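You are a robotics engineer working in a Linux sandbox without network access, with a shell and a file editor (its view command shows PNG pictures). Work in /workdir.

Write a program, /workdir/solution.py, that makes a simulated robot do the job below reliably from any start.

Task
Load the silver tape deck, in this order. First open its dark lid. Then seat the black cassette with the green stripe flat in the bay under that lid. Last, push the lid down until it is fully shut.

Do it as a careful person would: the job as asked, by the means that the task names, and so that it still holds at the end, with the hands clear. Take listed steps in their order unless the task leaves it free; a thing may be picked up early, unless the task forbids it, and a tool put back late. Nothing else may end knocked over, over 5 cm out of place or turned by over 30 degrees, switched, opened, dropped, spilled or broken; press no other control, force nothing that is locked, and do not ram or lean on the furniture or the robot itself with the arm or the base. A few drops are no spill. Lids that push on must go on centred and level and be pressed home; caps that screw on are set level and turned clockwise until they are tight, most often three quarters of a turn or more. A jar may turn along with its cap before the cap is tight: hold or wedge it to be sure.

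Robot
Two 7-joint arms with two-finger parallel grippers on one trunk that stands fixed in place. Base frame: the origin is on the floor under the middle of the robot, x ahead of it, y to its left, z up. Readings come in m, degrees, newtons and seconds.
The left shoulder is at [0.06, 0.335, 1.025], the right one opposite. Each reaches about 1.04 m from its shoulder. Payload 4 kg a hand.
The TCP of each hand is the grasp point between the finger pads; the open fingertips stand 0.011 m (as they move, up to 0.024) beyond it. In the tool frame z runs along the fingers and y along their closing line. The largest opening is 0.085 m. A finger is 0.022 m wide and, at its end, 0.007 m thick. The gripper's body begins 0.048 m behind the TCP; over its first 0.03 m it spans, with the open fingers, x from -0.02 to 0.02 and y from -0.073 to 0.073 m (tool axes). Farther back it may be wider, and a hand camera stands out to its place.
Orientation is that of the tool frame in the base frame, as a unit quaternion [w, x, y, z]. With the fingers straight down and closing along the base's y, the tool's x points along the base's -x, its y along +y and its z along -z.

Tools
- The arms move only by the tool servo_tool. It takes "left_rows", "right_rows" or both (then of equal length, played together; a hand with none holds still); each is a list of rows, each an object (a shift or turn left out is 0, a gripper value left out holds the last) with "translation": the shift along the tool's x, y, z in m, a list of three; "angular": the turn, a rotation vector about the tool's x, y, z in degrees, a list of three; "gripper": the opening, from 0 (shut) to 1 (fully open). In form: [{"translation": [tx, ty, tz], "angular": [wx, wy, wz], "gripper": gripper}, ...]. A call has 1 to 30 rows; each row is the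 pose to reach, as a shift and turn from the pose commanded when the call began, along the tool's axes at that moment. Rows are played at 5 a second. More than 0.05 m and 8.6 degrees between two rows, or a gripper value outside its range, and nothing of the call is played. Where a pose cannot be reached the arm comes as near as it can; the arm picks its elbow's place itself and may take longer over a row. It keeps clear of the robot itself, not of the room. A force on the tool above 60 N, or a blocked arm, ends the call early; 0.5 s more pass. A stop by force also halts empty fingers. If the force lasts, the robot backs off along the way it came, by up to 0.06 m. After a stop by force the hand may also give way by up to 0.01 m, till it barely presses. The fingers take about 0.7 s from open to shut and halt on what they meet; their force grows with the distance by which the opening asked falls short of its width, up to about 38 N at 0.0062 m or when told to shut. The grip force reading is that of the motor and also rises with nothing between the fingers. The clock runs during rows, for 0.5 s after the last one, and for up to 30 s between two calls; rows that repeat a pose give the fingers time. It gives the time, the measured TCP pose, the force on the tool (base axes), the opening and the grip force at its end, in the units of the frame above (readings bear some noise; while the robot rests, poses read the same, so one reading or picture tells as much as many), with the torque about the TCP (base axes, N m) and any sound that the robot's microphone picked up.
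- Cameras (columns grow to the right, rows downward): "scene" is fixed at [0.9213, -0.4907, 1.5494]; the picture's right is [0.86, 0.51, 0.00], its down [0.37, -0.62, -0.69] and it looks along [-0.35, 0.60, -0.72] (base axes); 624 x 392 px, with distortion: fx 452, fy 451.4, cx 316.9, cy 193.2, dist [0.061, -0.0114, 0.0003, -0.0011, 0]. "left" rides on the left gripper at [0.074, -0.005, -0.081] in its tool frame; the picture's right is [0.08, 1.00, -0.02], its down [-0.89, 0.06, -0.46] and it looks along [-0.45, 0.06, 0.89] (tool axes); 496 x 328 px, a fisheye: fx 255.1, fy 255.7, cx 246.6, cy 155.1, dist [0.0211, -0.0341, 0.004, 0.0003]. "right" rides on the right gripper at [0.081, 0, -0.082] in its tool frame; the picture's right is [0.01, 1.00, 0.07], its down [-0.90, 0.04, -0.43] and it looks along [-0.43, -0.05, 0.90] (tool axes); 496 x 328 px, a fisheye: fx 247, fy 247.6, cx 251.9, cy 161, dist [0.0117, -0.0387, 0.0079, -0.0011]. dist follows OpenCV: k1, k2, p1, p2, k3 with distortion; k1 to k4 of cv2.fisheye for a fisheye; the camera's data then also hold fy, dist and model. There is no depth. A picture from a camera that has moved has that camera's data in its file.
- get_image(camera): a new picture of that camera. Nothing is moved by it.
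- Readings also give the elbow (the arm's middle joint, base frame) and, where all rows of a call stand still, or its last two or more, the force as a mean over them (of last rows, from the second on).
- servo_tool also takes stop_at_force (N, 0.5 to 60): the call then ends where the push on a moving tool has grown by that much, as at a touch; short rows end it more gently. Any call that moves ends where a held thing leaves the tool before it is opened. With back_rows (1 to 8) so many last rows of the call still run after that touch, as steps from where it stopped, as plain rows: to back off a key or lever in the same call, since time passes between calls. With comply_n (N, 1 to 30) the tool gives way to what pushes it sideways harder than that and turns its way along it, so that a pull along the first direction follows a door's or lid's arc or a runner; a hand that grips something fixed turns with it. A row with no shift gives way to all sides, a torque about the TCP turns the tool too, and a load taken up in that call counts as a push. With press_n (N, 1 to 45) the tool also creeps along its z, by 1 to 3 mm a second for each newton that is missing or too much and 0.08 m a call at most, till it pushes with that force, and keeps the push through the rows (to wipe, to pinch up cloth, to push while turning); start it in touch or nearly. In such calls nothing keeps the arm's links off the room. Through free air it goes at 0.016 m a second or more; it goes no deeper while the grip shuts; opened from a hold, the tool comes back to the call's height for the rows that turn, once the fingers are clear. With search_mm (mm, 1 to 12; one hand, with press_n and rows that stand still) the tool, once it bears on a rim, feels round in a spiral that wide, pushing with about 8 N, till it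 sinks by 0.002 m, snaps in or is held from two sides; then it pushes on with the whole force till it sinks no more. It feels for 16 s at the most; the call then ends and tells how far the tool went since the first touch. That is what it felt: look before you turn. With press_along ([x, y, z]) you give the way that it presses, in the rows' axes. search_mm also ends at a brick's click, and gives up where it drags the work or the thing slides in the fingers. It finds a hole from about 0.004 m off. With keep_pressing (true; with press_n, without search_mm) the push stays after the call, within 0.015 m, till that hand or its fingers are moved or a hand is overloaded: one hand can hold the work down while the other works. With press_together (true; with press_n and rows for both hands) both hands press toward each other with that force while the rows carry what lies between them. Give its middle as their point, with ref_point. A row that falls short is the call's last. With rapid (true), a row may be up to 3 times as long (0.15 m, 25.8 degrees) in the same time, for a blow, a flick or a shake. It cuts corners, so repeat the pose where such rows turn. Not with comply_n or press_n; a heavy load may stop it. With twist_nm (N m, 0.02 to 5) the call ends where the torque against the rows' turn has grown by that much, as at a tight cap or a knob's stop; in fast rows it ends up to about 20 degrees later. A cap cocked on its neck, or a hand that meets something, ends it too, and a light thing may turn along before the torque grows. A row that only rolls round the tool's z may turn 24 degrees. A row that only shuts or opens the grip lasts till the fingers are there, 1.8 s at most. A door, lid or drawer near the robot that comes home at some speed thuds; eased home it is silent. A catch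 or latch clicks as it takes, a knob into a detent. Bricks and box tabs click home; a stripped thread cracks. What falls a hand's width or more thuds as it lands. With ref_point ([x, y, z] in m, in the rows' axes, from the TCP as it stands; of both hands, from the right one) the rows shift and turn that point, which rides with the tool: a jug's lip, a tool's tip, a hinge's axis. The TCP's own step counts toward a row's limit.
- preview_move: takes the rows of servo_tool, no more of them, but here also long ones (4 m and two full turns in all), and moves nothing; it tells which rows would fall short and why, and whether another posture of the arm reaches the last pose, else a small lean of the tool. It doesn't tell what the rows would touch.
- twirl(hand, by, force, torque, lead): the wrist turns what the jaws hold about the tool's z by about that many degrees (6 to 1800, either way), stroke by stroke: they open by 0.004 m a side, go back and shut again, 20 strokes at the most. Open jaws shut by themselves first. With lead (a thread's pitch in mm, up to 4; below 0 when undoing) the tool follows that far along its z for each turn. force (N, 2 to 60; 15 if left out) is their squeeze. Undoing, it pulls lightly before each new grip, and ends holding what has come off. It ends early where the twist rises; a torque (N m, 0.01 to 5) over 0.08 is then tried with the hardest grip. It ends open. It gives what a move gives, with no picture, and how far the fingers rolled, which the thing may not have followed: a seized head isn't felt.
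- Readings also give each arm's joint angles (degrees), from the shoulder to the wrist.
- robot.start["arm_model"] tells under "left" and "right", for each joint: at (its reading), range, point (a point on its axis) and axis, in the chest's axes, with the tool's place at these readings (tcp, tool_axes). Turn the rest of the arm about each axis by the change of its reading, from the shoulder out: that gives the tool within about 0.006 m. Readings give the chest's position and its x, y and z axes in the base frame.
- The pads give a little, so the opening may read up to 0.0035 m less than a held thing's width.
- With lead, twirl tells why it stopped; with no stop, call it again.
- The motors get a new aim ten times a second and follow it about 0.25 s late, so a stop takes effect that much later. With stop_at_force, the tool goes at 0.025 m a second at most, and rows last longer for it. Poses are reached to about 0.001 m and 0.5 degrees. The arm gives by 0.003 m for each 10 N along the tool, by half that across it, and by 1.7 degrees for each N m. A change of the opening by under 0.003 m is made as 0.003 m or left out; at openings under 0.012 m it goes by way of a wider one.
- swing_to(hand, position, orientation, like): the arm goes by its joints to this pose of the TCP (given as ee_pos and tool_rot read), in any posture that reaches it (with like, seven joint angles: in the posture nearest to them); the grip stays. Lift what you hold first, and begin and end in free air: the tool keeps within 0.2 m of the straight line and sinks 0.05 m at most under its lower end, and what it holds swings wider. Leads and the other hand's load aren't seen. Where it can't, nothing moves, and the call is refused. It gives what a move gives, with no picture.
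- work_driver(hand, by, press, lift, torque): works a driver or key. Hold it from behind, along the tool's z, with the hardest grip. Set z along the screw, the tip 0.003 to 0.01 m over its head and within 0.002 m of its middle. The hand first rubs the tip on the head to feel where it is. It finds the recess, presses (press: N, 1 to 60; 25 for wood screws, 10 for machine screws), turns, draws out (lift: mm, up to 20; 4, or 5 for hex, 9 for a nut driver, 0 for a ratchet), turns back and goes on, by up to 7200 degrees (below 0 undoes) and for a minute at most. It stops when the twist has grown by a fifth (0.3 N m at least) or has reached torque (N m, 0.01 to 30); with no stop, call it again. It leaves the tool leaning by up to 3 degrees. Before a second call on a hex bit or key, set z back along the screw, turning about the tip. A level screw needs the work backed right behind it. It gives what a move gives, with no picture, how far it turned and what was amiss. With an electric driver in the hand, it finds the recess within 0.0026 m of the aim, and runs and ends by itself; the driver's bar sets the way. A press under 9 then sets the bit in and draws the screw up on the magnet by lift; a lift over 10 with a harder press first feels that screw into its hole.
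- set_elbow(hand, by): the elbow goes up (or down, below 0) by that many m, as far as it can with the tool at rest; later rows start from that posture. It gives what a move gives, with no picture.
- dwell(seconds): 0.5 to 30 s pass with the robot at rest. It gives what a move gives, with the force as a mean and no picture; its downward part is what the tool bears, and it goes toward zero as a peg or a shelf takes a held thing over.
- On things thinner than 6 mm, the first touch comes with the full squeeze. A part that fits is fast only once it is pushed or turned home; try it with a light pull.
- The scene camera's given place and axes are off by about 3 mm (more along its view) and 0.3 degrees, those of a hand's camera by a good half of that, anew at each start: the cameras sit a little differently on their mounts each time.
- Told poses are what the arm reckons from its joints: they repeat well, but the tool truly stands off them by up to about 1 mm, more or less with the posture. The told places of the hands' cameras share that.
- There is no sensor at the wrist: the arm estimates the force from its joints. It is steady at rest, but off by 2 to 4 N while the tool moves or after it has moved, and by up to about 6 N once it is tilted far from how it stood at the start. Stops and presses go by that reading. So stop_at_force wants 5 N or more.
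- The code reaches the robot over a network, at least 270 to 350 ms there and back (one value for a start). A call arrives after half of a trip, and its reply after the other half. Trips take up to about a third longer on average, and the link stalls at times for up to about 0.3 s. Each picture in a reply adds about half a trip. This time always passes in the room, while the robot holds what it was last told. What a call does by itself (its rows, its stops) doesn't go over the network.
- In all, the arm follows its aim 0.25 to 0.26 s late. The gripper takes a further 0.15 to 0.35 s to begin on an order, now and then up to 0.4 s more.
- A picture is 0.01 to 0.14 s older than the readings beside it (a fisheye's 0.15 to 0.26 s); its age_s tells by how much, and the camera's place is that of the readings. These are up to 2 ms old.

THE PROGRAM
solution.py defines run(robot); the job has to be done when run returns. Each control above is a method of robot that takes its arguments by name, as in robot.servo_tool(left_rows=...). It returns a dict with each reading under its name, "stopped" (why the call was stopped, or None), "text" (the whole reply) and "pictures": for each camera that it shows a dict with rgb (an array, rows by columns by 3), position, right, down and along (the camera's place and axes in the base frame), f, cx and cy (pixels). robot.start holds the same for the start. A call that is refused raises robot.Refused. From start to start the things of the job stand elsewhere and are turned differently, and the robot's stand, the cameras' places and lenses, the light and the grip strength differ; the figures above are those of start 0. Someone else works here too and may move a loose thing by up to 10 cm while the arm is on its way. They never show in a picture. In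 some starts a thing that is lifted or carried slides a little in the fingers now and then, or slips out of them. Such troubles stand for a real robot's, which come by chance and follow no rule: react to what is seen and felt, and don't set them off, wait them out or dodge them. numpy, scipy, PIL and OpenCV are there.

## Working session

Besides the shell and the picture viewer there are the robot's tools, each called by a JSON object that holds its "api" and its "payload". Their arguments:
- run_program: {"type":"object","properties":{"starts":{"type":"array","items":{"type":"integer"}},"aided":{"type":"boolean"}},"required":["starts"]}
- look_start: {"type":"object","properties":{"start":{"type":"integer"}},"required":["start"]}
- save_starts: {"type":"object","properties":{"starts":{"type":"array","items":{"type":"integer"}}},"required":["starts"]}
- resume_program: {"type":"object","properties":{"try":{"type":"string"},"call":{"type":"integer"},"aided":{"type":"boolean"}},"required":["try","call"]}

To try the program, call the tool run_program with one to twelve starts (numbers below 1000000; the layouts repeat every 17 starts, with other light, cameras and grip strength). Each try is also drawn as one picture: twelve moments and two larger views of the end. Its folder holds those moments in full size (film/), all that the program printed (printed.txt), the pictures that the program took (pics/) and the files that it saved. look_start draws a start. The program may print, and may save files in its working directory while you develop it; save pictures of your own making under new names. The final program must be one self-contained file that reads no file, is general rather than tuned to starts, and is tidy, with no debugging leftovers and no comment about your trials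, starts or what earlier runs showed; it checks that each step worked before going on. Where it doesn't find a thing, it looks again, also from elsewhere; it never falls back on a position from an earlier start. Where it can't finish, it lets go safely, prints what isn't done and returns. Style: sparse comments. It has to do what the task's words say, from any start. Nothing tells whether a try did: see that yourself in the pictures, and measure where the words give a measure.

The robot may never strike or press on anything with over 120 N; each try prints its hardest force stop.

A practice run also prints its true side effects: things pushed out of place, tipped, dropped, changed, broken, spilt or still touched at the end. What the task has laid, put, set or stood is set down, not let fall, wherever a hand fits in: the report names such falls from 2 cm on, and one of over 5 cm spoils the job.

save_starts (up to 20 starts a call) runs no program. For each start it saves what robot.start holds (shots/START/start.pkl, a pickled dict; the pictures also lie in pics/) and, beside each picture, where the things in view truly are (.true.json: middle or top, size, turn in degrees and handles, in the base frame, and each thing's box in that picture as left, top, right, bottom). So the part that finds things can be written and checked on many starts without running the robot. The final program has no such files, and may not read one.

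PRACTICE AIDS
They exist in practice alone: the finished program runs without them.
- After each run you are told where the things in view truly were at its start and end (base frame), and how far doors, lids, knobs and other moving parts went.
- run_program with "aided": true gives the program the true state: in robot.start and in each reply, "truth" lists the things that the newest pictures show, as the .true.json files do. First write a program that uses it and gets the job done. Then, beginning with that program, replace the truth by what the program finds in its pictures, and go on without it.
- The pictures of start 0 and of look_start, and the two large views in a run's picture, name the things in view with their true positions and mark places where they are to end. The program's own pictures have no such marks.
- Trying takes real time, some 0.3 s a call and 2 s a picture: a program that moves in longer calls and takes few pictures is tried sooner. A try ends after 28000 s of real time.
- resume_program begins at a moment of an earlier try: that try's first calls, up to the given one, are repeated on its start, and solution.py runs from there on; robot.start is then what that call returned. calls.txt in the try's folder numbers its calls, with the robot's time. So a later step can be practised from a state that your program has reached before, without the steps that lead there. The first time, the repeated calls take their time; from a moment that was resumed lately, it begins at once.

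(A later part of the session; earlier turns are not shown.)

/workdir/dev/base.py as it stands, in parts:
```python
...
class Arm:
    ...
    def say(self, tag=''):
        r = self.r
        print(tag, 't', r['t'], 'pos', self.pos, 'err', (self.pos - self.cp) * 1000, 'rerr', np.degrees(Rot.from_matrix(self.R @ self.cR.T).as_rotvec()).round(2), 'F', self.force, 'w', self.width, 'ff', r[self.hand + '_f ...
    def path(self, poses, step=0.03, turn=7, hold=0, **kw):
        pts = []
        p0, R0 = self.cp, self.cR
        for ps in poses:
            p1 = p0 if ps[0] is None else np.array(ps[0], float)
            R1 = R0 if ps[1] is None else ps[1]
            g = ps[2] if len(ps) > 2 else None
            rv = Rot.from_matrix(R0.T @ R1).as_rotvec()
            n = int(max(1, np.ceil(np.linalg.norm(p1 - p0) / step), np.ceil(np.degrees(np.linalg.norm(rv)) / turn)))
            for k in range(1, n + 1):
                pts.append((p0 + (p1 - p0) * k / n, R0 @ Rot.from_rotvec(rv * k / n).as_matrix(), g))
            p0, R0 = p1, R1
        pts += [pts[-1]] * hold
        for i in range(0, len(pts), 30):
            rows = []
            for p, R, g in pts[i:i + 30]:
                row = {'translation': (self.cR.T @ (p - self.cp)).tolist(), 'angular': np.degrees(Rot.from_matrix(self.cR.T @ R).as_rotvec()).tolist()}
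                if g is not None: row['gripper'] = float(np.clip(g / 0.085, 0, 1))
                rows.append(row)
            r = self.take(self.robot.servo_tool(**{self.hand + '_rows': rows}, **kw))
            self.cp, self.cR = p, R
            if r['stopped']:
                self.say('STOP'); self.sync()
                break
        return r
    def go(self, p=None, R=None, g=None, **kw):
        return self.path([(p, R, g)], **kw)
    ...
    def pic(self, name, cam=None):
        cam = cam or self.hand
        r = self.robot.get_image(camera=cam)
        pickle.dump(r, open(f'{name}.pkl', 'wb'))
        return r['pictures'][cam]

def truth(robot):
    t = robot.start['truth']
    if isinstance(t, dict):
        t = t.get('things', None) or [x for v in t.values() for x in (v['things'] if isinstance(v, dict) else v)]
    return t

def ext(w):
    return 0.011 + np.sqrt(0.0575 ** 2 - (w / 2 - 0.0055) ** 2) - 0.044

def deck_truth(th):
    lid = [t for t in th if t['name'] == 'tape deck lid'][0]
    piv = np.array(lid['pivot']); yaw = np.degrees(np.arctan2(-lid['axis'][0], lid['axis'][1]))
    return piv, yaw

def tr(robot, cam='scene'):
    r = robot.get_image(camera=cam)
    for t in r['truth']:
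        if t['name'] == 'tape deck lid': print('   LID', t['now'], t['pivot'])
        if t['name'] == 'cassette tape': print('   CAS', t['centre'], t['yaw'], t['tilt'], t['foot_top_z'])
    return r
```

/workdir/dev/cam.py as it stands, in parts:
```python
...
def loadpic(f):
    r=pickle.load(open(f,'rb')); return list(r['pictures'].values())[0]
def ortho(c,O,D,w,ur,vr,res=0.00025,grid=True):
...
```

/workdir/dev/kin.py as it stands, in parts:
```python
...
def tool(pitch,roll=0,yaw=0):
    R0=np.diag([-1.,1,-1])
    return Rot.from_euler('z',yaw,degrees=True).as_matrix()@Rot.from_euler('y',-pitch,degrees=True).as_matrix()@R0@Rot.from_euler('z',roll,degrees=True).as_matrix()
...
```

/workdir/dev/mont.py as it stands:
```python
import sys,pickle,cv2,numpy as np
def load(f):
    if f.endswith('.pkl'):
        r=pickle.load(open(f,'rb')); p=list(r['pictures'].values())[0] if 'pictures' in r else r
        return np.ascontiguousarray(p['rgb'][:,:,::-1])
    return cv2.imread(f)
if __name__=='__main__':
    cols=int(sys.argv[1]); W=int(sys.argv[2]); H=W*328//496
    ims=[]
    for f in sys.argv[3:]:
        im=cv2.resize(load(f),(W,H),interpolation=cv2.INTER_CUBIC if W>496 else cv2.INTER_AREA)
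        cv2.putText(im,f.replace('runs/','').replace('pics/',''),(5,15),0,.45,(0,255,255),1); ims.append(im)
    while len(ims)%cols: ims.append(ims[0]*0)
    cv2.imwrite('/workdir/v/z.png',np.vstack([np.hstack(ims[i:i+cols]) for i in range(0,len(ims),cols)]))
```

```bash
cd /workdir && grep -v CAS runs/004_start1/printed.txt | head -12; cat runs/004_start1/calls.txt | tr '\n' ';'; python3 dev/mont.py 2 620 runs/004_start1/{a,b,c,d,e,f,g,h}.pkl; python3 -c "
import pickle
for n in 'abcdefgh':
    r=pickle.load(open(f'runs/004_start1/{n}.pkl','rb')); print(n,r.get('t'),r.get('right_ee_pos'),r.get('right_joint angles'),[(t['centre'],t['yaw']) for t in r['truth'] if t['name']=='cassette tape'])
print(r['text'])"
```

```text
   LID 60.3 [0.864, 0.037, 0.869]
 t 35.6 pos [0.7902 0.0275 0.9219] err [-0.3858 -0.6013  0.1455] rerr [-0.13 -0.06 -0.09] F [-3.7  0.3  0.1] w 0.05 ff 0.1 q [40.7, 51.4, 13.4, 73.2, 54.6, 15.8, -77.8] stop None None
70 t 37.2 pos [0.815  0.0302 0.9379] err [-0.6098 -0.9345 -0.6832] rerr [-0.08 -0.06  0.06] F [-3.5  0.2  0.6] w 0.05 ff 0.0 q [35.6, 52.7, 6.2, 66.1, 51.8, 20.9, -69.6] stop None None
   LID 69.6 [0.864, 0.037, 0.869]
85 t 39.4 pos [0.8331 0.0325 0.9429] err [-0.1366 -0.7711 -0.0206] rerr [-0.08 -0.06  0.06] F [-2.7  0.4 -0.3] w 0.05 ff 0.0 q [33.2, 54.6, 2.6, 60.9, 50.0, 23.8, -64.9] stop None None
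   LID 85.0 [0.864, 0.037, 0.869]
96 t 41.5 pos [0.8462 0.0337 0.943 ] err [-0.3595 -1.186  -0.0911] rerr [-0.08 -0.06  0.06] F [-3.8  0.4 -1. ] w 0.05 ff 0.0 q [31.7, 56.3, 0.5, 57.0, 48.8, 25.5, -61.8] stop None None
   LID 95.9 [0.864, 0.037, 0.869]
100 t 43.5 pos [0.8512 0.0345 0.9423] err [-0.1771 -0.97   -0.2147] rerr [-0.08 -0.06  0.06] F [-4.4  1.   0. ] w 0.05 ff 0.2 q [31.3, 57.1, -0.2, 55.5, 48.5, 26.1, -60.8] stop None None
   LID 100.0 [0.864, 0.037, 0.869]
 t 62.5 pos [0.588  0.1363 0.9576] err [10.  25.3  5.6] rerr [ 3.21 -1.53 -9.98] F [ 0.1 -0.2 -1.5] w 0.0853 ff 0.0 q [36.2, 66.5, -45.0, 15.6, 40.8, 98.6, 71.5] stop None None
 t 64.4 pos [0.59   0.1415 0.8678] err [12.  30.5  5.8] rerr [ 3.26 -1.43 -9.72] F [-0.9  0.2 -1.4] w 0.0853 ff 0.0 q [31.6, 69.3, -47.0, 30.5, 42.7, 85.4, 65.8] stop None None
1 11.3 s swing_to;2 13.3 s servo_tool;3 15.3 s servo_tool;4 16.9 s servo_tool;5 17.2 s get_image;6 18.9 s servo_tool;7 20.3 s servo_tool;8 21.7 s servo_tool;9 22.1 s get_image;10 24.7 s servo_tool;11 26.7 s servo_tool;12 27.1 s get_image;13 27.6 s get_image;14 29.2 s servo_tool;15 31.4 s servo_tool;16 31.7 s get_image;17 32.2 s get_image;18 32.7 s get_image;19 34.3 s servo_tool;20 35.6 s servo_tool;21 37.2 s servo_tool;22 37.6 s get_image;23 39.4 s servo_tool;24 39.7 s get_image;25 41.5 s servo_tool;26 41.9 s get_image;27 43.5 s servo_tool;28 43.8 s get_image;29 46.4 s servo_tool;30 46.7 s get_image;31 51.1 s servo_tool;32 51.4 s get_image;33 53.0 s servo_tool;34 53.3 s get_image;35 55.9 s servo_tool;36 59.4 s servo_tool;37 59.7 s get_image;38 62.5 s servo_tool;39 62.8 s get_image;40 64.4 s servo_tool;41 64.8 s get_image;42 66.7 s servo_tool;43 68.7 s servo_tool;44 70.0 s servo_tool;45 72.2 s servo_tool;46 72.6 s get_image;47 74.4 s servo_tool;48 74.7 s get_image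;49 75.2 s get_image;a None None None [([0.578, 0.111, 0.812], -51.0), ([0.603, -0.065, 0.812], -91.0)]
b None None None [([0.578, 0.111, 0.812], -51.0), ([0.603, -0.065, 0.812], -91.0)]
c None None None [([0.578, 0.111, 0.812], -51.0), ([0.603, -0.065, 0.812], -91.0)]
d None None None [([0.578, 0.111, 0.812], -51.0), ([0.603, -0.065, 0.812], -91.0)]
e None None None [([0.578, 0.111, 0.812], -51.0), ([0.603, -0.065, 0.812], -91.0)]
f None None None [([0.578, 0.111, 0.812], -51.0), ([0.603, -0.065, 0.812], -91.0)]
g None None None [([0.573, 0.079, 0.812], -50.0), ([0.603, -0.065, 0.812], -91.0)]
h None None None [([0.565, 0.073, 0.812], -51.0), ([0.603, -0.065, 0.812], -91.0)]
taken
```

View /workdir/v/z.png

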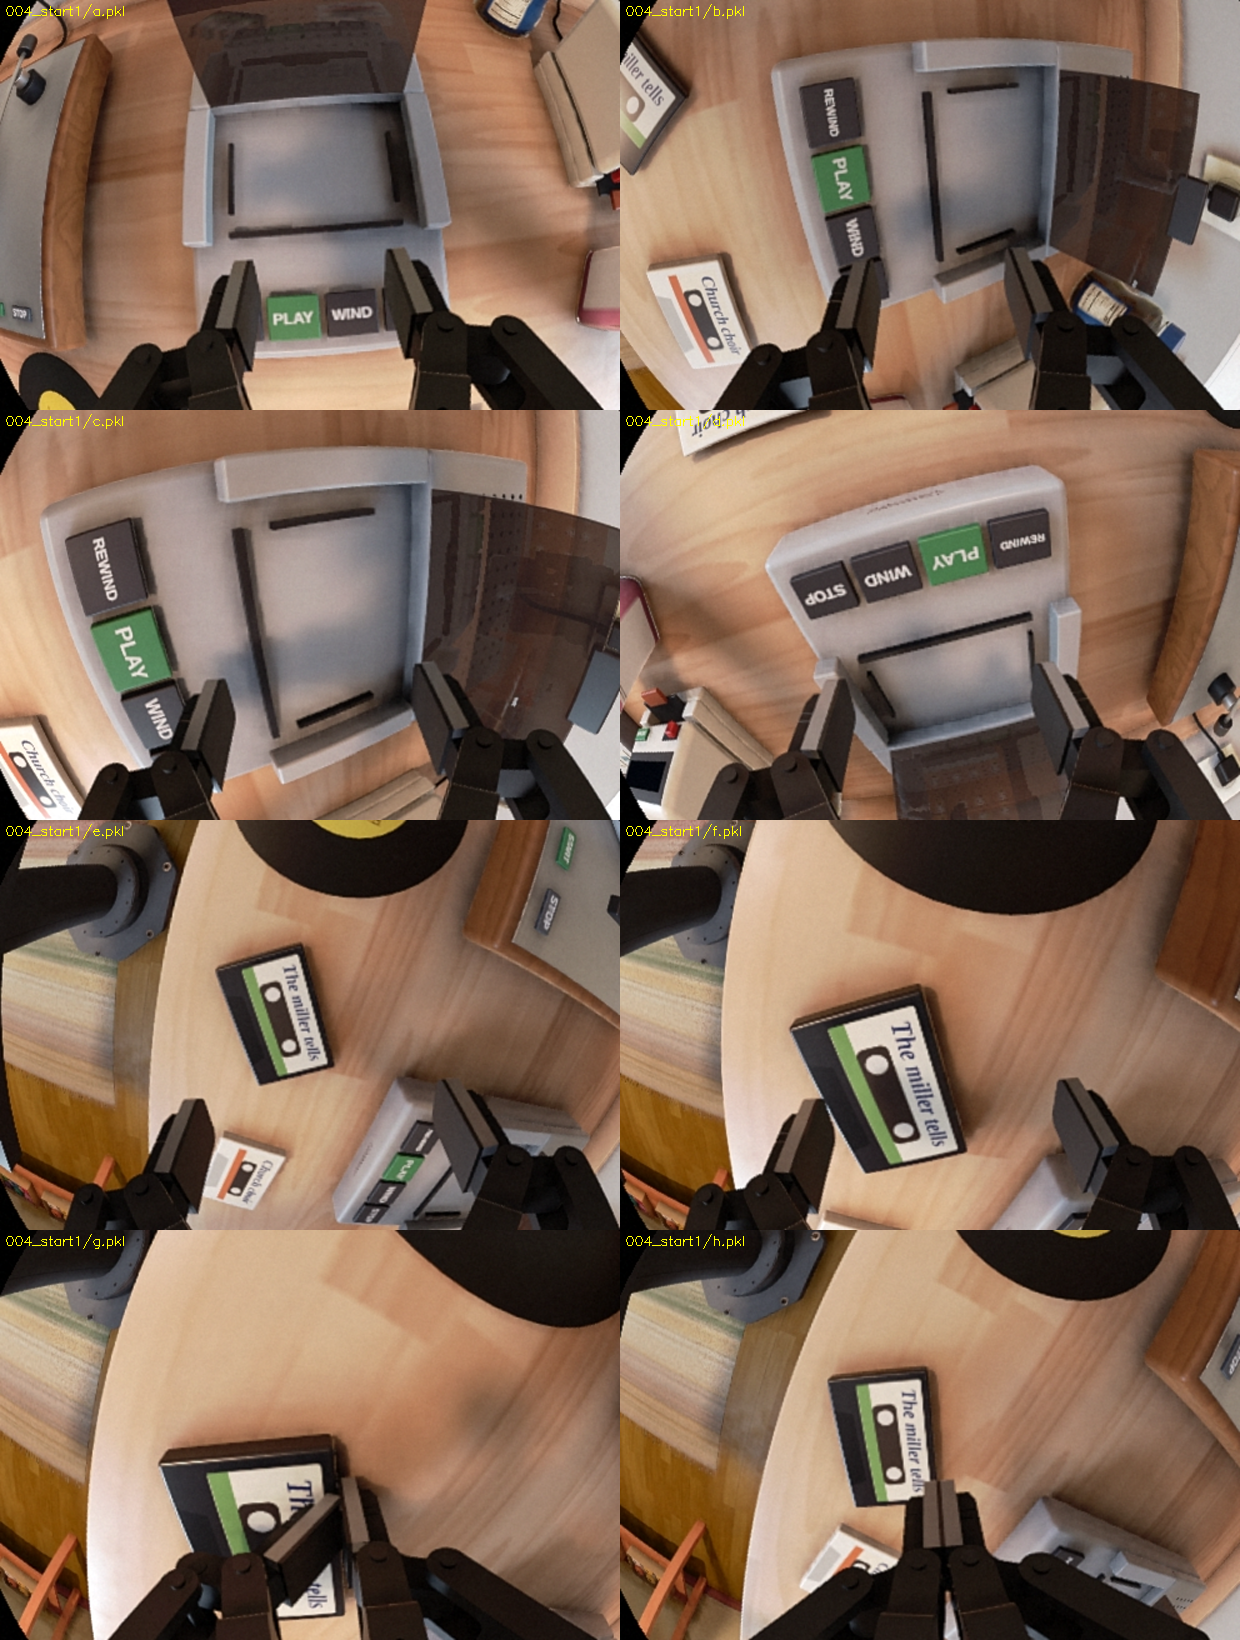

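```bash
cd /workdir && python3 -c "
import sys;sys.path.insert(0,'dev')
from cam import *
O=np.array([0.864,0.0373,0.869]);D=Rot.from_euler('z',6.8,degrees=True).as_matrix()
L=lambda n:loadpic(f'runs/004_start1/{n}.pkl')
R=lambda n,w:ortho(L(n),O,D,w,(-.13,.02),(-.09,.09))
w=-0.0147
cv2.imwrite('v/z.png',np.vstack([np.hstack([R('a',w),R('b',w)]),np.hstack([R('c',w),R('d',w)])]))
"
cat > dev/e4.py <<'E'
def run(robot):
    print(robot.start['text'])
    print([k for k in robot.start])
    rows = [{'translation': [0, 0, -0.05]}, {'translation': [-0.4, 0, -0.05]}, {'translation': [0, 0, -0.05], 'angular': [0, 0, -60]}]
    r = robot.preview_move(right_rows=rows); print(r)
    r = robot.preview_move(right_rows=[{'translation': [0.1, 0, 0]}]); print(r)
E
cat dev/base.py dev/e4.py > solution.py
```

```text
(no output)
```

View /workdir/v/z.png

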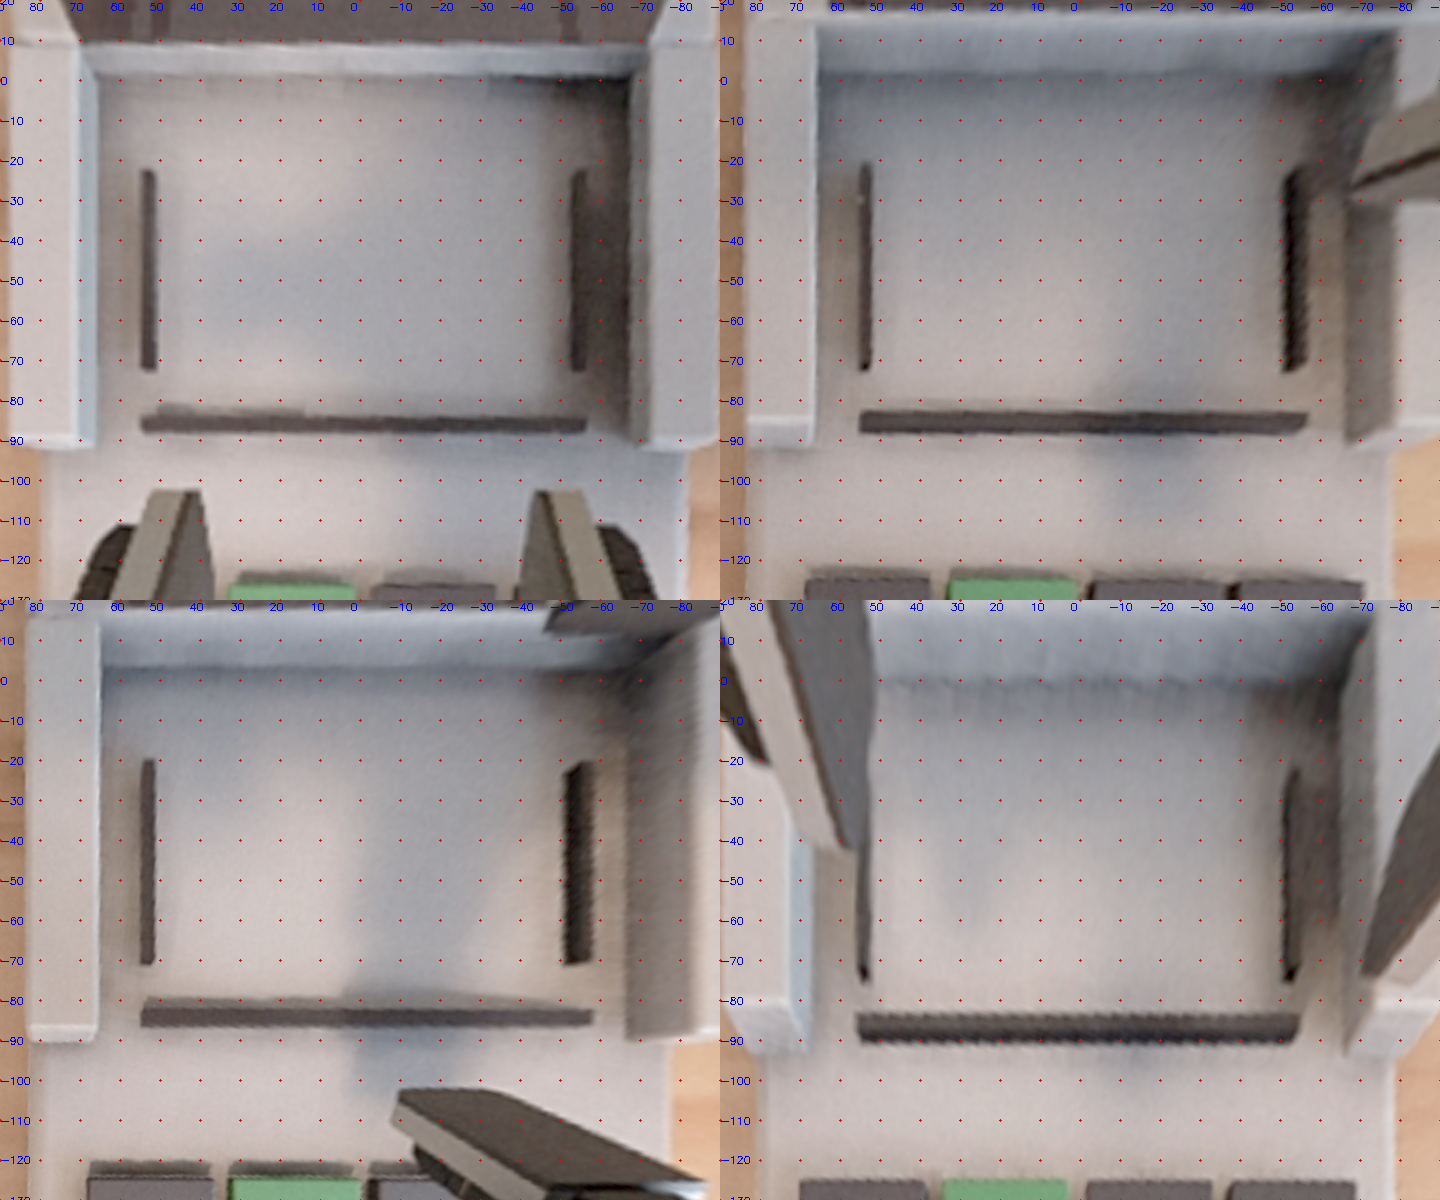

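{"api": "resume_program", "payload": {"try": "004_start1", "call": 36}}

```text
start 1: the program ran to its end; ended at 60 s after 2 calls; force stops 0; side effects: none; picture: runs/005_start1/film.png
truly, at the start (base frame, m): tape deck lid middle [0.812, 0.031, 0.869], turned to -0.0 degrees (shut 0.0, open 100.0); cassette tape middle [0.578, 0.111, 0.812], turned -51.0 degrees; tape deck bay top [0.816, 0.031, 0.85], turned -83.0 degrees; cassette tape middle [0.603, -0.065, 0.812], turned -91.0 degrees; lid middle [0.727, -0.261, 0.914], turned -106.0 degrees; tape deck stop key middle [0.732, -0.033, 0.853], slid to -0.0 (shut 0.0, open 0.003); tea tin middle [0.727, -0.261, 0.863], turned -106.0 degrees; tape deck fast forward key middle [0.727, 0.003, 0.853], slid to -0.0 (shut 0.0, open 0.003); tape deck play key middle [0.723, 0.039, 0.853], slid to -0.0 (shut 0.0, open 0.003); tape deck rewind key middle [0.719, 0.074, 0.853], slid to -0.0 (shut 0.0, open 0.003)
truly, at the end (base frame, m): tape deck lid middle [0.873, 0.038, 0.921], turned to 100.0 degrees (shut 0.0, open 100.0); cassette tape middle [0.578, 0.111, 0.812], turned -51.0 degrees; tape deck bay top [0.815, 0.032, 0.85], turned -83.0 degrees; tape deck fast forward key middle [0.727, 0.003, 0.853], slid to -0.0 (shut 0.0, open 0.003); tape deck play key middle [0.723, 0.039, 0.853], slid to -0.0 (shut 0.0, open 0.003); tape deck stop key middle [0.731, -0.033, 0.853], slid to -0.0 (shut 0.0, open 0.003); tape deck rewind key middle [0.719, 0.075, 0.853], slid to -0.0 (shut 0.0, open 0.003); tape deck middle [0.832, 0.033, 0.836], turned -83.0 degrees; cassette tape middle [0.603, -0.065, 0.812], turned -91.0 degrees; record player stop key middle [0.692, 0.268, 0.872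], slid to -0.0 (shut 0.0, open 0.002); archive bench slide top drawer middle [0.701, -0.002, 0.68], slid to 0.0 (shut 0.0, open 0.368); lid middle [0.727, -0.261, 0.914], turned -106.0 degrees; slide scanner power switch middle [0.83, -0.239, 0.866], slid to 0.0 (shut 0.0, open 0.014); tea tin middle [0.727, -0.261, 0.863], turned -106.0 degrees; record player start key middle [0.686, 0.318, 0.872], slid to -0.0 (shut 0.0, open 0.002); record player tone arm middle [0.848, 0.312, 0.91], turned to -0.0 degrees (shut 0.0, open 4.0)
truly, parts that move: tape deck lid turns from 0 (shut) to 100 (open) degrees: -0 at the start, -0 to 100 on the way, 100 at the end; tape deck stop key slides from 0 (shut) to 3 (open) mm: -0 at the start, -0 to -0 on the way, -0 at the end; tape deck fast forward key slides from 0 (shut) to 3 (open) mm: -0 at the start, -0 to -0 on the way, -0 at the end; tape deck play key slides from 0 (shut) to 3 (open) mm: -0 at the start, -0 to -0 on the way, -0 at the end; tape deck rewind key slides from 0 (shut) to 3 (open) mm: -0 at the start, -0 to -0 on the way, -0 at the end; record player stop key slides from 0 (shut) to 2 (open) mm: -0 at the start, -0 to -0 on the way, -0 at the end; slide scanner power switch slides from 0 (shut) to 14 (open) mm: 0 at the start, 0 to 0 on the way, 0 at the end; record player tone arm turns from 0 (shut) to 4 (open) degrees: -0 at the start, -0 to -0 on the way, -0 at the end
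t: 59.4
left_ee_pos: [0.3374, 0.1676, 1.1915]
left_tool_rot: [0.0, 0.0, 1.0, 0.0]
left_force: [-0.6, -2.0, -0.9]
left_torque: [0.34, -0.22, 0.01]
left_width: 0.0853
left_finger_force: 0.1
left_joint angles: [29.1, 1.6, -1.0, 78.2, 0.0, 100.1, 149.9]
left_elbow: [0.0729, 0.329, 1.445]
right_ee_pos: [0.7366, 0.0211, 0.942]
right_tool_rot: [0.099, 0.032, 0.994, 0.026]
right_force: [0.8, -0.4, 0.3]
right_torque: [-0.03, -0.01, 0.03]
right_width: 0.07
right_finger_force: 0.1
right_joint angles: [28.2, 72.6, -46.2, 2.3, 49.2, 94.5, 147.0]
right_elbow: [0.4161, -0.147, 1.1551]
right hand out of reach, approached as far as the arm can: row 12 (row 12: joint 4 at its end (1 is at the shoulder); short by 0.004 m and 4.0 degrees)
right joints allow a turn about the tool's z of: [320.0, -30.0]
chest position: [-0.0001, 0.0001, 1.0249]
chest axes: [[1.0, 0.0, 0.0], [0.0, 1.0, 0.0], [0.0, 0.0, 1.0]]
['stopped', 'text', 't', 'left_ee_pos', 'left_tool_rot', 'left_force', 'left_torque', 'left_width', 'left_finger_force', 'left_joint angles', 'left_elbow', 'right_ee_pos', 'right_tool_rot', 'right_force', 'right_torque', 'right_width', 'right_finger_force', 'right_joint angles', 'right_elbow', 'right hand out of reach, approached as far as the arm can', "right joints allow a turn about the tool's z of", 'chest position', 'chest axes', 'pictures', 'arm_model']
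{'stopped': None, 'text': 'right hand would fall short: row 1, 2, 3 (row 1: joint 4 at its end (1 is at the shoulder); short by 0.02 m and 0.0 degrees; no clear posture reaches the last pose from here; it does with the tool turned by [12.0, -8.0, 2.0] degrees about the base axes)', 'right hand would fall short': 'row 1, 2, 3 (row 1: joint 4 at its end (1 is at the shoulder); short by 0.02 m and 0.0 degrees; no clear posture reaches the last pose from here; it does with the tool turned by [12.0, -8.0, 2.0] degrees about the base axes)', 'pictures': {}}
{'stopped': None, 'text': 'every row is in reach', 'every row is in reach': '', 'pictures': {}}
```

```bash
cd /workdir && cat > dev/tr.py <<'E'
import json,numpy as np
def layout(i):
    th=[]
    for c in ['scene','left','right']: th+=json.load(open(f'/workdir/shots/{i}/pics/000_{c}.true.json'))['things']
    lid=[t for t in th if t['name']=='tape deck lid'][0]
    cas=max([t for t in th if t['name']=='cassette tape'],key=lambda t:t['centre'][1])
    return np.array(lid['pivot']),np.degrees(np.arctan2(-lid['axis'][0],lid['axis'][1])),lid,cas,th
E
cat > dev/reach.py <<'E'
from tr import *
from kin import tool,Rot
rot=lambda a,d:Rot.from_euler(a,d,degrees=True).as_matrix()
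def ok(h,p,R): return np.linalg.norm(p-R[:,2]*0.3095-[0.06,0.335*h,1.025])<0.727
for i in range(17):
    piv,yaw,lid,cas,_=layout(i); D=rot('z',yaw); c=np.array(cas['centre'])
    out=[]
    for h in(-1,1):
        o=[]
        for phi in (-20,-10,0,10,20):
            G=rot('x',phi)@tool(0,90)
            C=rot('z',cas['yaw']+90)
            g=ok(h,c+[0,0,.02]-(C@G)[:,2]*.017,C@G)
            for th in range(0,70):
                C=D@rot('y',-th); p=piv+D@[-.081,0,-.0187]+C@[.032,0,.006]
                if ok(h,p+[0,0,.015]-(C@G)[:,2]*.017,C@G): break
            o.append(f"{th:2d}{'*' if g else ' '}")
        out.append(' '.join(o))
    print(f'{i:2d} R {out[0]}   L {out[1]}')
E
cd dev && python3 reach.py
```

```text
 0 R 39  34  30* 27* 26*   L 36  41  49* 62* 69*
 1 R 36* 29* 25* 21* 19*   L 12* 16* 22* 29* 39*
 2 R 37* 31* 27* 24* 23    L 24* 29* 35* 44* 60*
 3 R 33* 26* 21* 18* 15    L 31* 35* 40* 49* 63 
 4 R 33* 27* 23* 20* 18    L 38* 42* 49* 62* 69*
 5 R 31  26* 22* 19* 17*   L 23* 28* 35* 44* 60*
 6 R 42  35  30* 27* 25*   L 20  25* 30* 38* 50*
 7 R 31  26  23* 21* 20*   L 45  50  60  69  69 
 8 R 37  31* 27* 25* 24*   L 28* 33* 40* 50* 69*
 9 R 34  28* 24* 20* 18*   L 31  35  41* 50* 69*
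10 R 26* 21* 18* 15* 14*   L 32* 38* 46* 58* 69*
11 R 31* 26* 22* 19* 17    L 34* 38* 45* 56* 69*
12 R 29* 24* 21* 18* 16*   L 30  35* 42* 53* 69*
13 R 40* 34* 30  28  27    L 28* 33* 40* 51* 69 
14 R 16* 12*  9*  6*  5*   L 36* 41* 50* 65* 69 
15 R 45  37  31* 28* 25*   L 21* 24* 29* 36* 46*
16 R 36* 30* 26* 24  22    L 29* 34* 42* 52  69 
```

{"api": "save_starts", "payload": {"starts": [17,18,19,20,21,22,23,24,25,26,27,28,29,30,31,32,33,1000,20001,999998]}}

```text
shots/17: start.pkl, pics/000_scene.true.json, pics/000_right.true.json, pics/000_left.true.json
shots/18: start.pkl, pics/000_scene.true.json, pics/000_right.true.json, pics/000_left.true.json
shots/19: start.pkl, pics/000_scene.true.json, pics/000_right.true.json, pics/000_left.true.json
shots/20: start.pkl, pics/000_scene.true.json, pics/000_right.true.json, pics/000_left.true.json
shots/21: start.pkl, pics/000_scene.true.json, pics/000_right.true.json, pics/000_left.true.json
shots/22: start.pkl, pics/000_scene.true.json, pics/000_right.true.json, pics/000_left.true.json
shots/23: start.pkl, pics/000_scene.true.json, pics/000_right.true.json, pics/000_left.true.json
shots/24: start.pkl, pics/000_scene.true.json, pics/000_right.true.json, pics/000_left.true.json
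shots/25: start.pkl, pics/000_scene.true.json, pics/000_right.true.json, pics/000_left.true.json
shots/26: start.pkl, pics/000_scene.true.json, pics/000_right.true.json, pics/000_left.true.json
shots/27: start.pkl, pics/000_scene.true.json, pics/000_right.true.json, pics/000_left.true.json
shots/28: start.pkl, pics/000_scene.true.json, pics/000_right.true.json, pics/000_left.true.json
shots/29: start.pkl, pics/000_scene.true.json, pics/000_right.true.json, pics/000_left.true.json
shots/30: start.pkl, pics/000_scene.true.json, pics/000_right.true.json, pics/000_left.true.json
shots/31: start.pkl, pics/000_scene.true.json, pics/000_right.true.json, pics/000_left.true.json
shots/32: start.pkl, pics/000_scene.true.json, pics/000_right.true.json, pics/000_left.true.json
shots/33: start.pkl, pics/000_scene.true.json, pics/000_right.true.json, pics/000_left.true.json
shots/1000: start.pkl, pics/000_scene.true.json, pics/000_right.true.json, pics/000_left.true.json
shots/20001: start.pkl, pics/000_scene.true.json, pics/000_right.true.json, pics/000_left.true.json
shots/999998: start.pkl, pics/000_scene.true.json, pics/000_right.true.json, pics/000_left.true.json
```

```bash
cd /workdir/dev && python3 -c "
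from tr import *
for i in list(range(17,34))+[1000,20001,999998]:
    piv,yaw,lid,cas,th=layout(i)
    print(i,i%17,piv,round(yaw),lid['now'],cas['centre'],cas['yaw'],cas['tilt'],cas['size'],[t['size'] for t in th if t['name']=='tape deck bay'][:1], sorted({t['name'] for t in th if 'tape' not in t['name'] and 'record' not in t['name']}))
"
```

```text
17 0 [ 0.946 -0.081  0.863] 3 -0.0 [0.664, 0.018, 0.807] 171.0 0 [0.1, 0.064, 0.012] [[0.104, 0.068]] []
18 1 [0.864 0.037 0.869] 7 -0.0 [0.578, 0.111, 0.812] -51.0 0 [0.1, 0.064, 0.012] [[0.104, 0.068]] ['lid', 'tea tin']
19 2 [ 0.908 -0.025  0.868] 5 -0.0 [0.605, 0.074, 0.811] -20.0 0 [0.1, 0.064, 0.012] [[0.104, 0.068]] ['tumbler']
20 3 [ 0.901 -0.123  0.863] -5 -0.0 [0.621, -0.041, 0.806] 33.0 0 [0.1, 0.064, 0.012] [[0.104, 0.068]] ['box of gauze pads']
21 4 [ 0.922 -0.151  0.858] -3 -0.0 [0.61, 0.017, 0.802] 21.0 0 [0.1, 0.064, 0.012] [[0.104, 0.068]] []
22 5 [ 0.888 -0.06   0.872] 3 -0.0 [0.565, 0.022, 0.815] -123.0 0 [0.1, 0.064, 0.012] [[0.104, 0.068]] ['cactus']
23 6 [0.909 0.025 0.856] 6 -0.0 [0.63, 0.089, 0.799] -174.0 0 [0.1, 0.064, 0.012] [[0.104, 0.068]] ['cactus']
24 7 [ 0.932 -0.189  0.865] -3 -0.0 [0.698, -0.092, 0.808] -149.0 0 [0.1, 0.064, 0.012] [[0.104, 0.068]] []
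25 8 [ 0.918 -0.046  0.872] 5 -0.0 [0.612, 0.032, 0.815] -121.0 0 [0.1, 0.064, 0.012] [[0.104, 0.068]] []
26 9 [ 0.912 -0.101  0.858] -2 -0.0 [0.637, -0.008, 0.802] -174.0 0 [0.1, 0.064, 0.012] [[0.104, 0.068]] ['box of gauze pads']
27 10 [ 0.893 -0.15   0.862] -1 -0.0 [0.586, -0.023, 0.805] 68.0 0 [0.1, 0.064, 0.012] [[0.104, 0.068]] ['mug']
28 11 [ 0.909 -0.129  0.872] -2 -0.0 [0.596, 0.005, 0.816] 11.0 0 [0.1, 0.064, 0.012] [[0.104, 0.068]] []
29 12 [ 0.898 -0.113  0.869] 1 -0.0 [0.621, -0.01, 0.812] 135.0 0 [0.1, 0.064, 0.012] [[0.104, 0.068]] []
30 13 [ 0.931 -0.025  0.861] 6 -0.0 [0.645, 0.09, 0.804] 16.0 0 [0.1, 0.064, 0.012] [[0.104, 0.068]] ['box of gauze pads']
31 14 [ 0.856 -0.236  0.858] -6 -0.0 [0.546, -0.069, 0.801] -33.0 0 [0.1, 0.064, 0.012] [[0.104, 0.068]] []
32 15 [0.908 0.026 0.865] 4 -0.0 [0.622, 0.105, 0.808] -146.0 0 [0.1, 0.064, 0.012] [[0.104, 0.068]] []
33 16 [ 0.92  -0.066  0.864] 3 -0.0 [0.679, 0.023, 0.807] 5.0 0 [0.1, 0.064, 0.012] [[0.104, 0.068]] ['cactus']
1000 14 [ 0.856 -0.236  0.858] -6 -0.0 [0.546, -0.069, 0.801] -33.0 0 [0.1, 0.064, 0.012] [[0.104, 0.068]] ['cactus', 'slide scanner power switch']
20001 9 [ 0.912 -0.101  0.858] -2 -0.0 [0.637, -0.008, 0.802] -174.0 0 [0.1, 0.064, 0.012] [[0.104, 0.068]] ['box of gauze pads']
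999998 7 [ 0.931 -0.189  0.865] -3 -0.0 [0.698, -0.092, 0.808] -149.0 0 [0.1, 0.064, 0.012] [[0.104, 0.068]] []
```

```bash
cd /workdir && python3 - <<'E'
s=open('dev/base.py').read()
s=s.replace("""            if r['stopped']:
                self.say('STOP')""","""            for k in r:
                if not k.startswith(('left_','right_','chest')) and k not in ('stopped','text','t','truth','pictures') and 'joints allow' not in k: print('   NOTE',k,':',r[k])
            if r['stopped'] or 'out of reach' in r['text']:
                self.say('STOP')""")
open('dev/base.py','w').write(s)
E
cat > dev/e5.py <<'E'
def run(robot):
    th = truth(robot)
    piv, yaw = deck_truth(th)
    D = rot('z', yaw)
    P = lambda u, v, w: piv + D @ np.array([u, v, w])
    l = Arm(robot, 'left'); l.go([0.36, 0.42, 1.16], step=0.045)
    a = Arm(robot, 'right')
    a.go(P(-0.26, 0, 0.13), tool(10, 45, yaw), step=0.04, turn=8); a.pic('v0')
    a.go(P(-0.14, -0.02, 0.07), tool(30, 90, yaw), step=0.04, turn=8); a.pic('v1')
    R = tool(42, 180, yaw)
    a.go(P(-0.16, 0, 0.07), R, turn=8); a.pic('v2')
    off = np.array([0.006, 0, ext(0.038) - 0.0035])
    G = lambda ang: piv + D @ rot('y', ang) @ np.array([-0.1015, 0, 0.001]) - R @ off
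    a.go(G(0) - R[:, 2] * 0.02, R, 0.06); a.pic('v3')
    a.go(G(0), R, 0.05, step=0.01); a.say()
    a.go(g=0.03); a.say()
    a.path([(G(x), R) for x in [2, 4, 6, 8, 12, 18, 24, 30, 36, 42, 48]]); a.say(48)
    a.go(g=0.05)
    back = G(48) - R[:, 2] * 0.025
    R1 = tool(50, 180, yaw)
    off1 = np.array([0.011, 0, ext(0.05)])
    G1 = lambda ang: piv + D @ rot('y', ang) @ np.array([-0.075, 0, -0.0015]) - R1 @ off1
    a.path([(back, R), (G1(38) + D @ [-0.035, 0, 0.02], R1), (G1(38), R1)] + [(G1(x), R1) for x in (45, 53, 61, 69, 77, 85, 92, 97)], step=0.015); a.say(97)
    a.go(P(-0.14, 0, 0.08), tool(40, 180, yaw), 0.085); a.pic('o0')
    a.go(P(-0.13, -0.02, 0.07), tool(30, 90, yaw), turn=8); a.pic('o1')
    th = tr(robot)['truth']
    piv, yaw = deck_truth(th)
    cas = max([t for t in th if t['name'] == 'cassette tape'], key=lambda t: t['centre'][1])
    c = np.array(cas['centre'])
    roll = (-cas['yaw'] + 10) % 360 - 10; fr = 90
    if roll > 300: roll -= 180; fr = 270
    R = tool(0, roll)
    a.path([(c + [0, 0, 0.13], tool(10, (roll + 90) / 2)), (c + [0, 0, 0.09], R)], turn=8); a.say(); a.pic('c0')
    th = tr(robot, 'right')['truth']
    cas = min([t for t in th if t['name'] == 'cassette tape'], key=lambda t: np.linalg.norm(t['centre'] - c)); c = np.array(cas['centre'])
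    a.go(c + [0, 0, 0.04], R); a.pic('c1')
    a.go(c + [0, 0, 0.013], R, 0.076); a.say()
    a.go(c + [0, 0, -0.006 + ext(0.076) - 0.002], R, step=0.002, hold=2); a.say('touch'); print(cas['foot_top_z'], a.pos[2] - ext(a.width))
    table = a.pos[2] - ext(a.width)
    a.go([c[0], c[1], table + 0.004 + ext(0.064)], R, hold=1); a.say()
    a.go(g=0.0); a.say('grip'); a.pic('g0')
    held = a.R.T @ (np.array([c[0], c[1], table + 0.006]) - a.pos); held[1] = 0
    a.go(c + [0, 0, 0.05]); a.pic('g1')
    pitch = 31
    C = D @ rot('y', -pitch); R2 = tool(pitch, fr, yaw)
    goal = P(-0.0805, 0, -0.0187 + 0.002) + C @ [0.032, 0, 0.006] - R2 @ held
    a.path([(c + [0, 0, 0.11], R), (c + [0.02, 0, 0.12], tool(15, (roll + fr) / 2)), (goal + [-0.06, 0, 0.04], R2), (goal + [-0.005, 0, 0.015], R2)], turn=8); a.say('hover'); a.pic('h0'); tr(robot)
    a.go(goal + [0, 0, 0.005], step=0.005)
    a.go(goal, step=0.002, hold=2); a.say('down'); a.pic('h1'); tr(robot)
    a.path([(None, None, w) for w in (0.060, 0.063, 0.066, 0.069, 0.072)], hold=2); a.say('rel'); a.pic('h2'); tr(robot)
    a.go(goal - R2[:, 2] * 0.04); a.pic('h3'); tr(robot)
    print('bay', P(-0.049, 0, -0.0127), yaw - 90)
E
cat dev/base.py dev/e5.py > solution.py
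```

```text
(no output)
```

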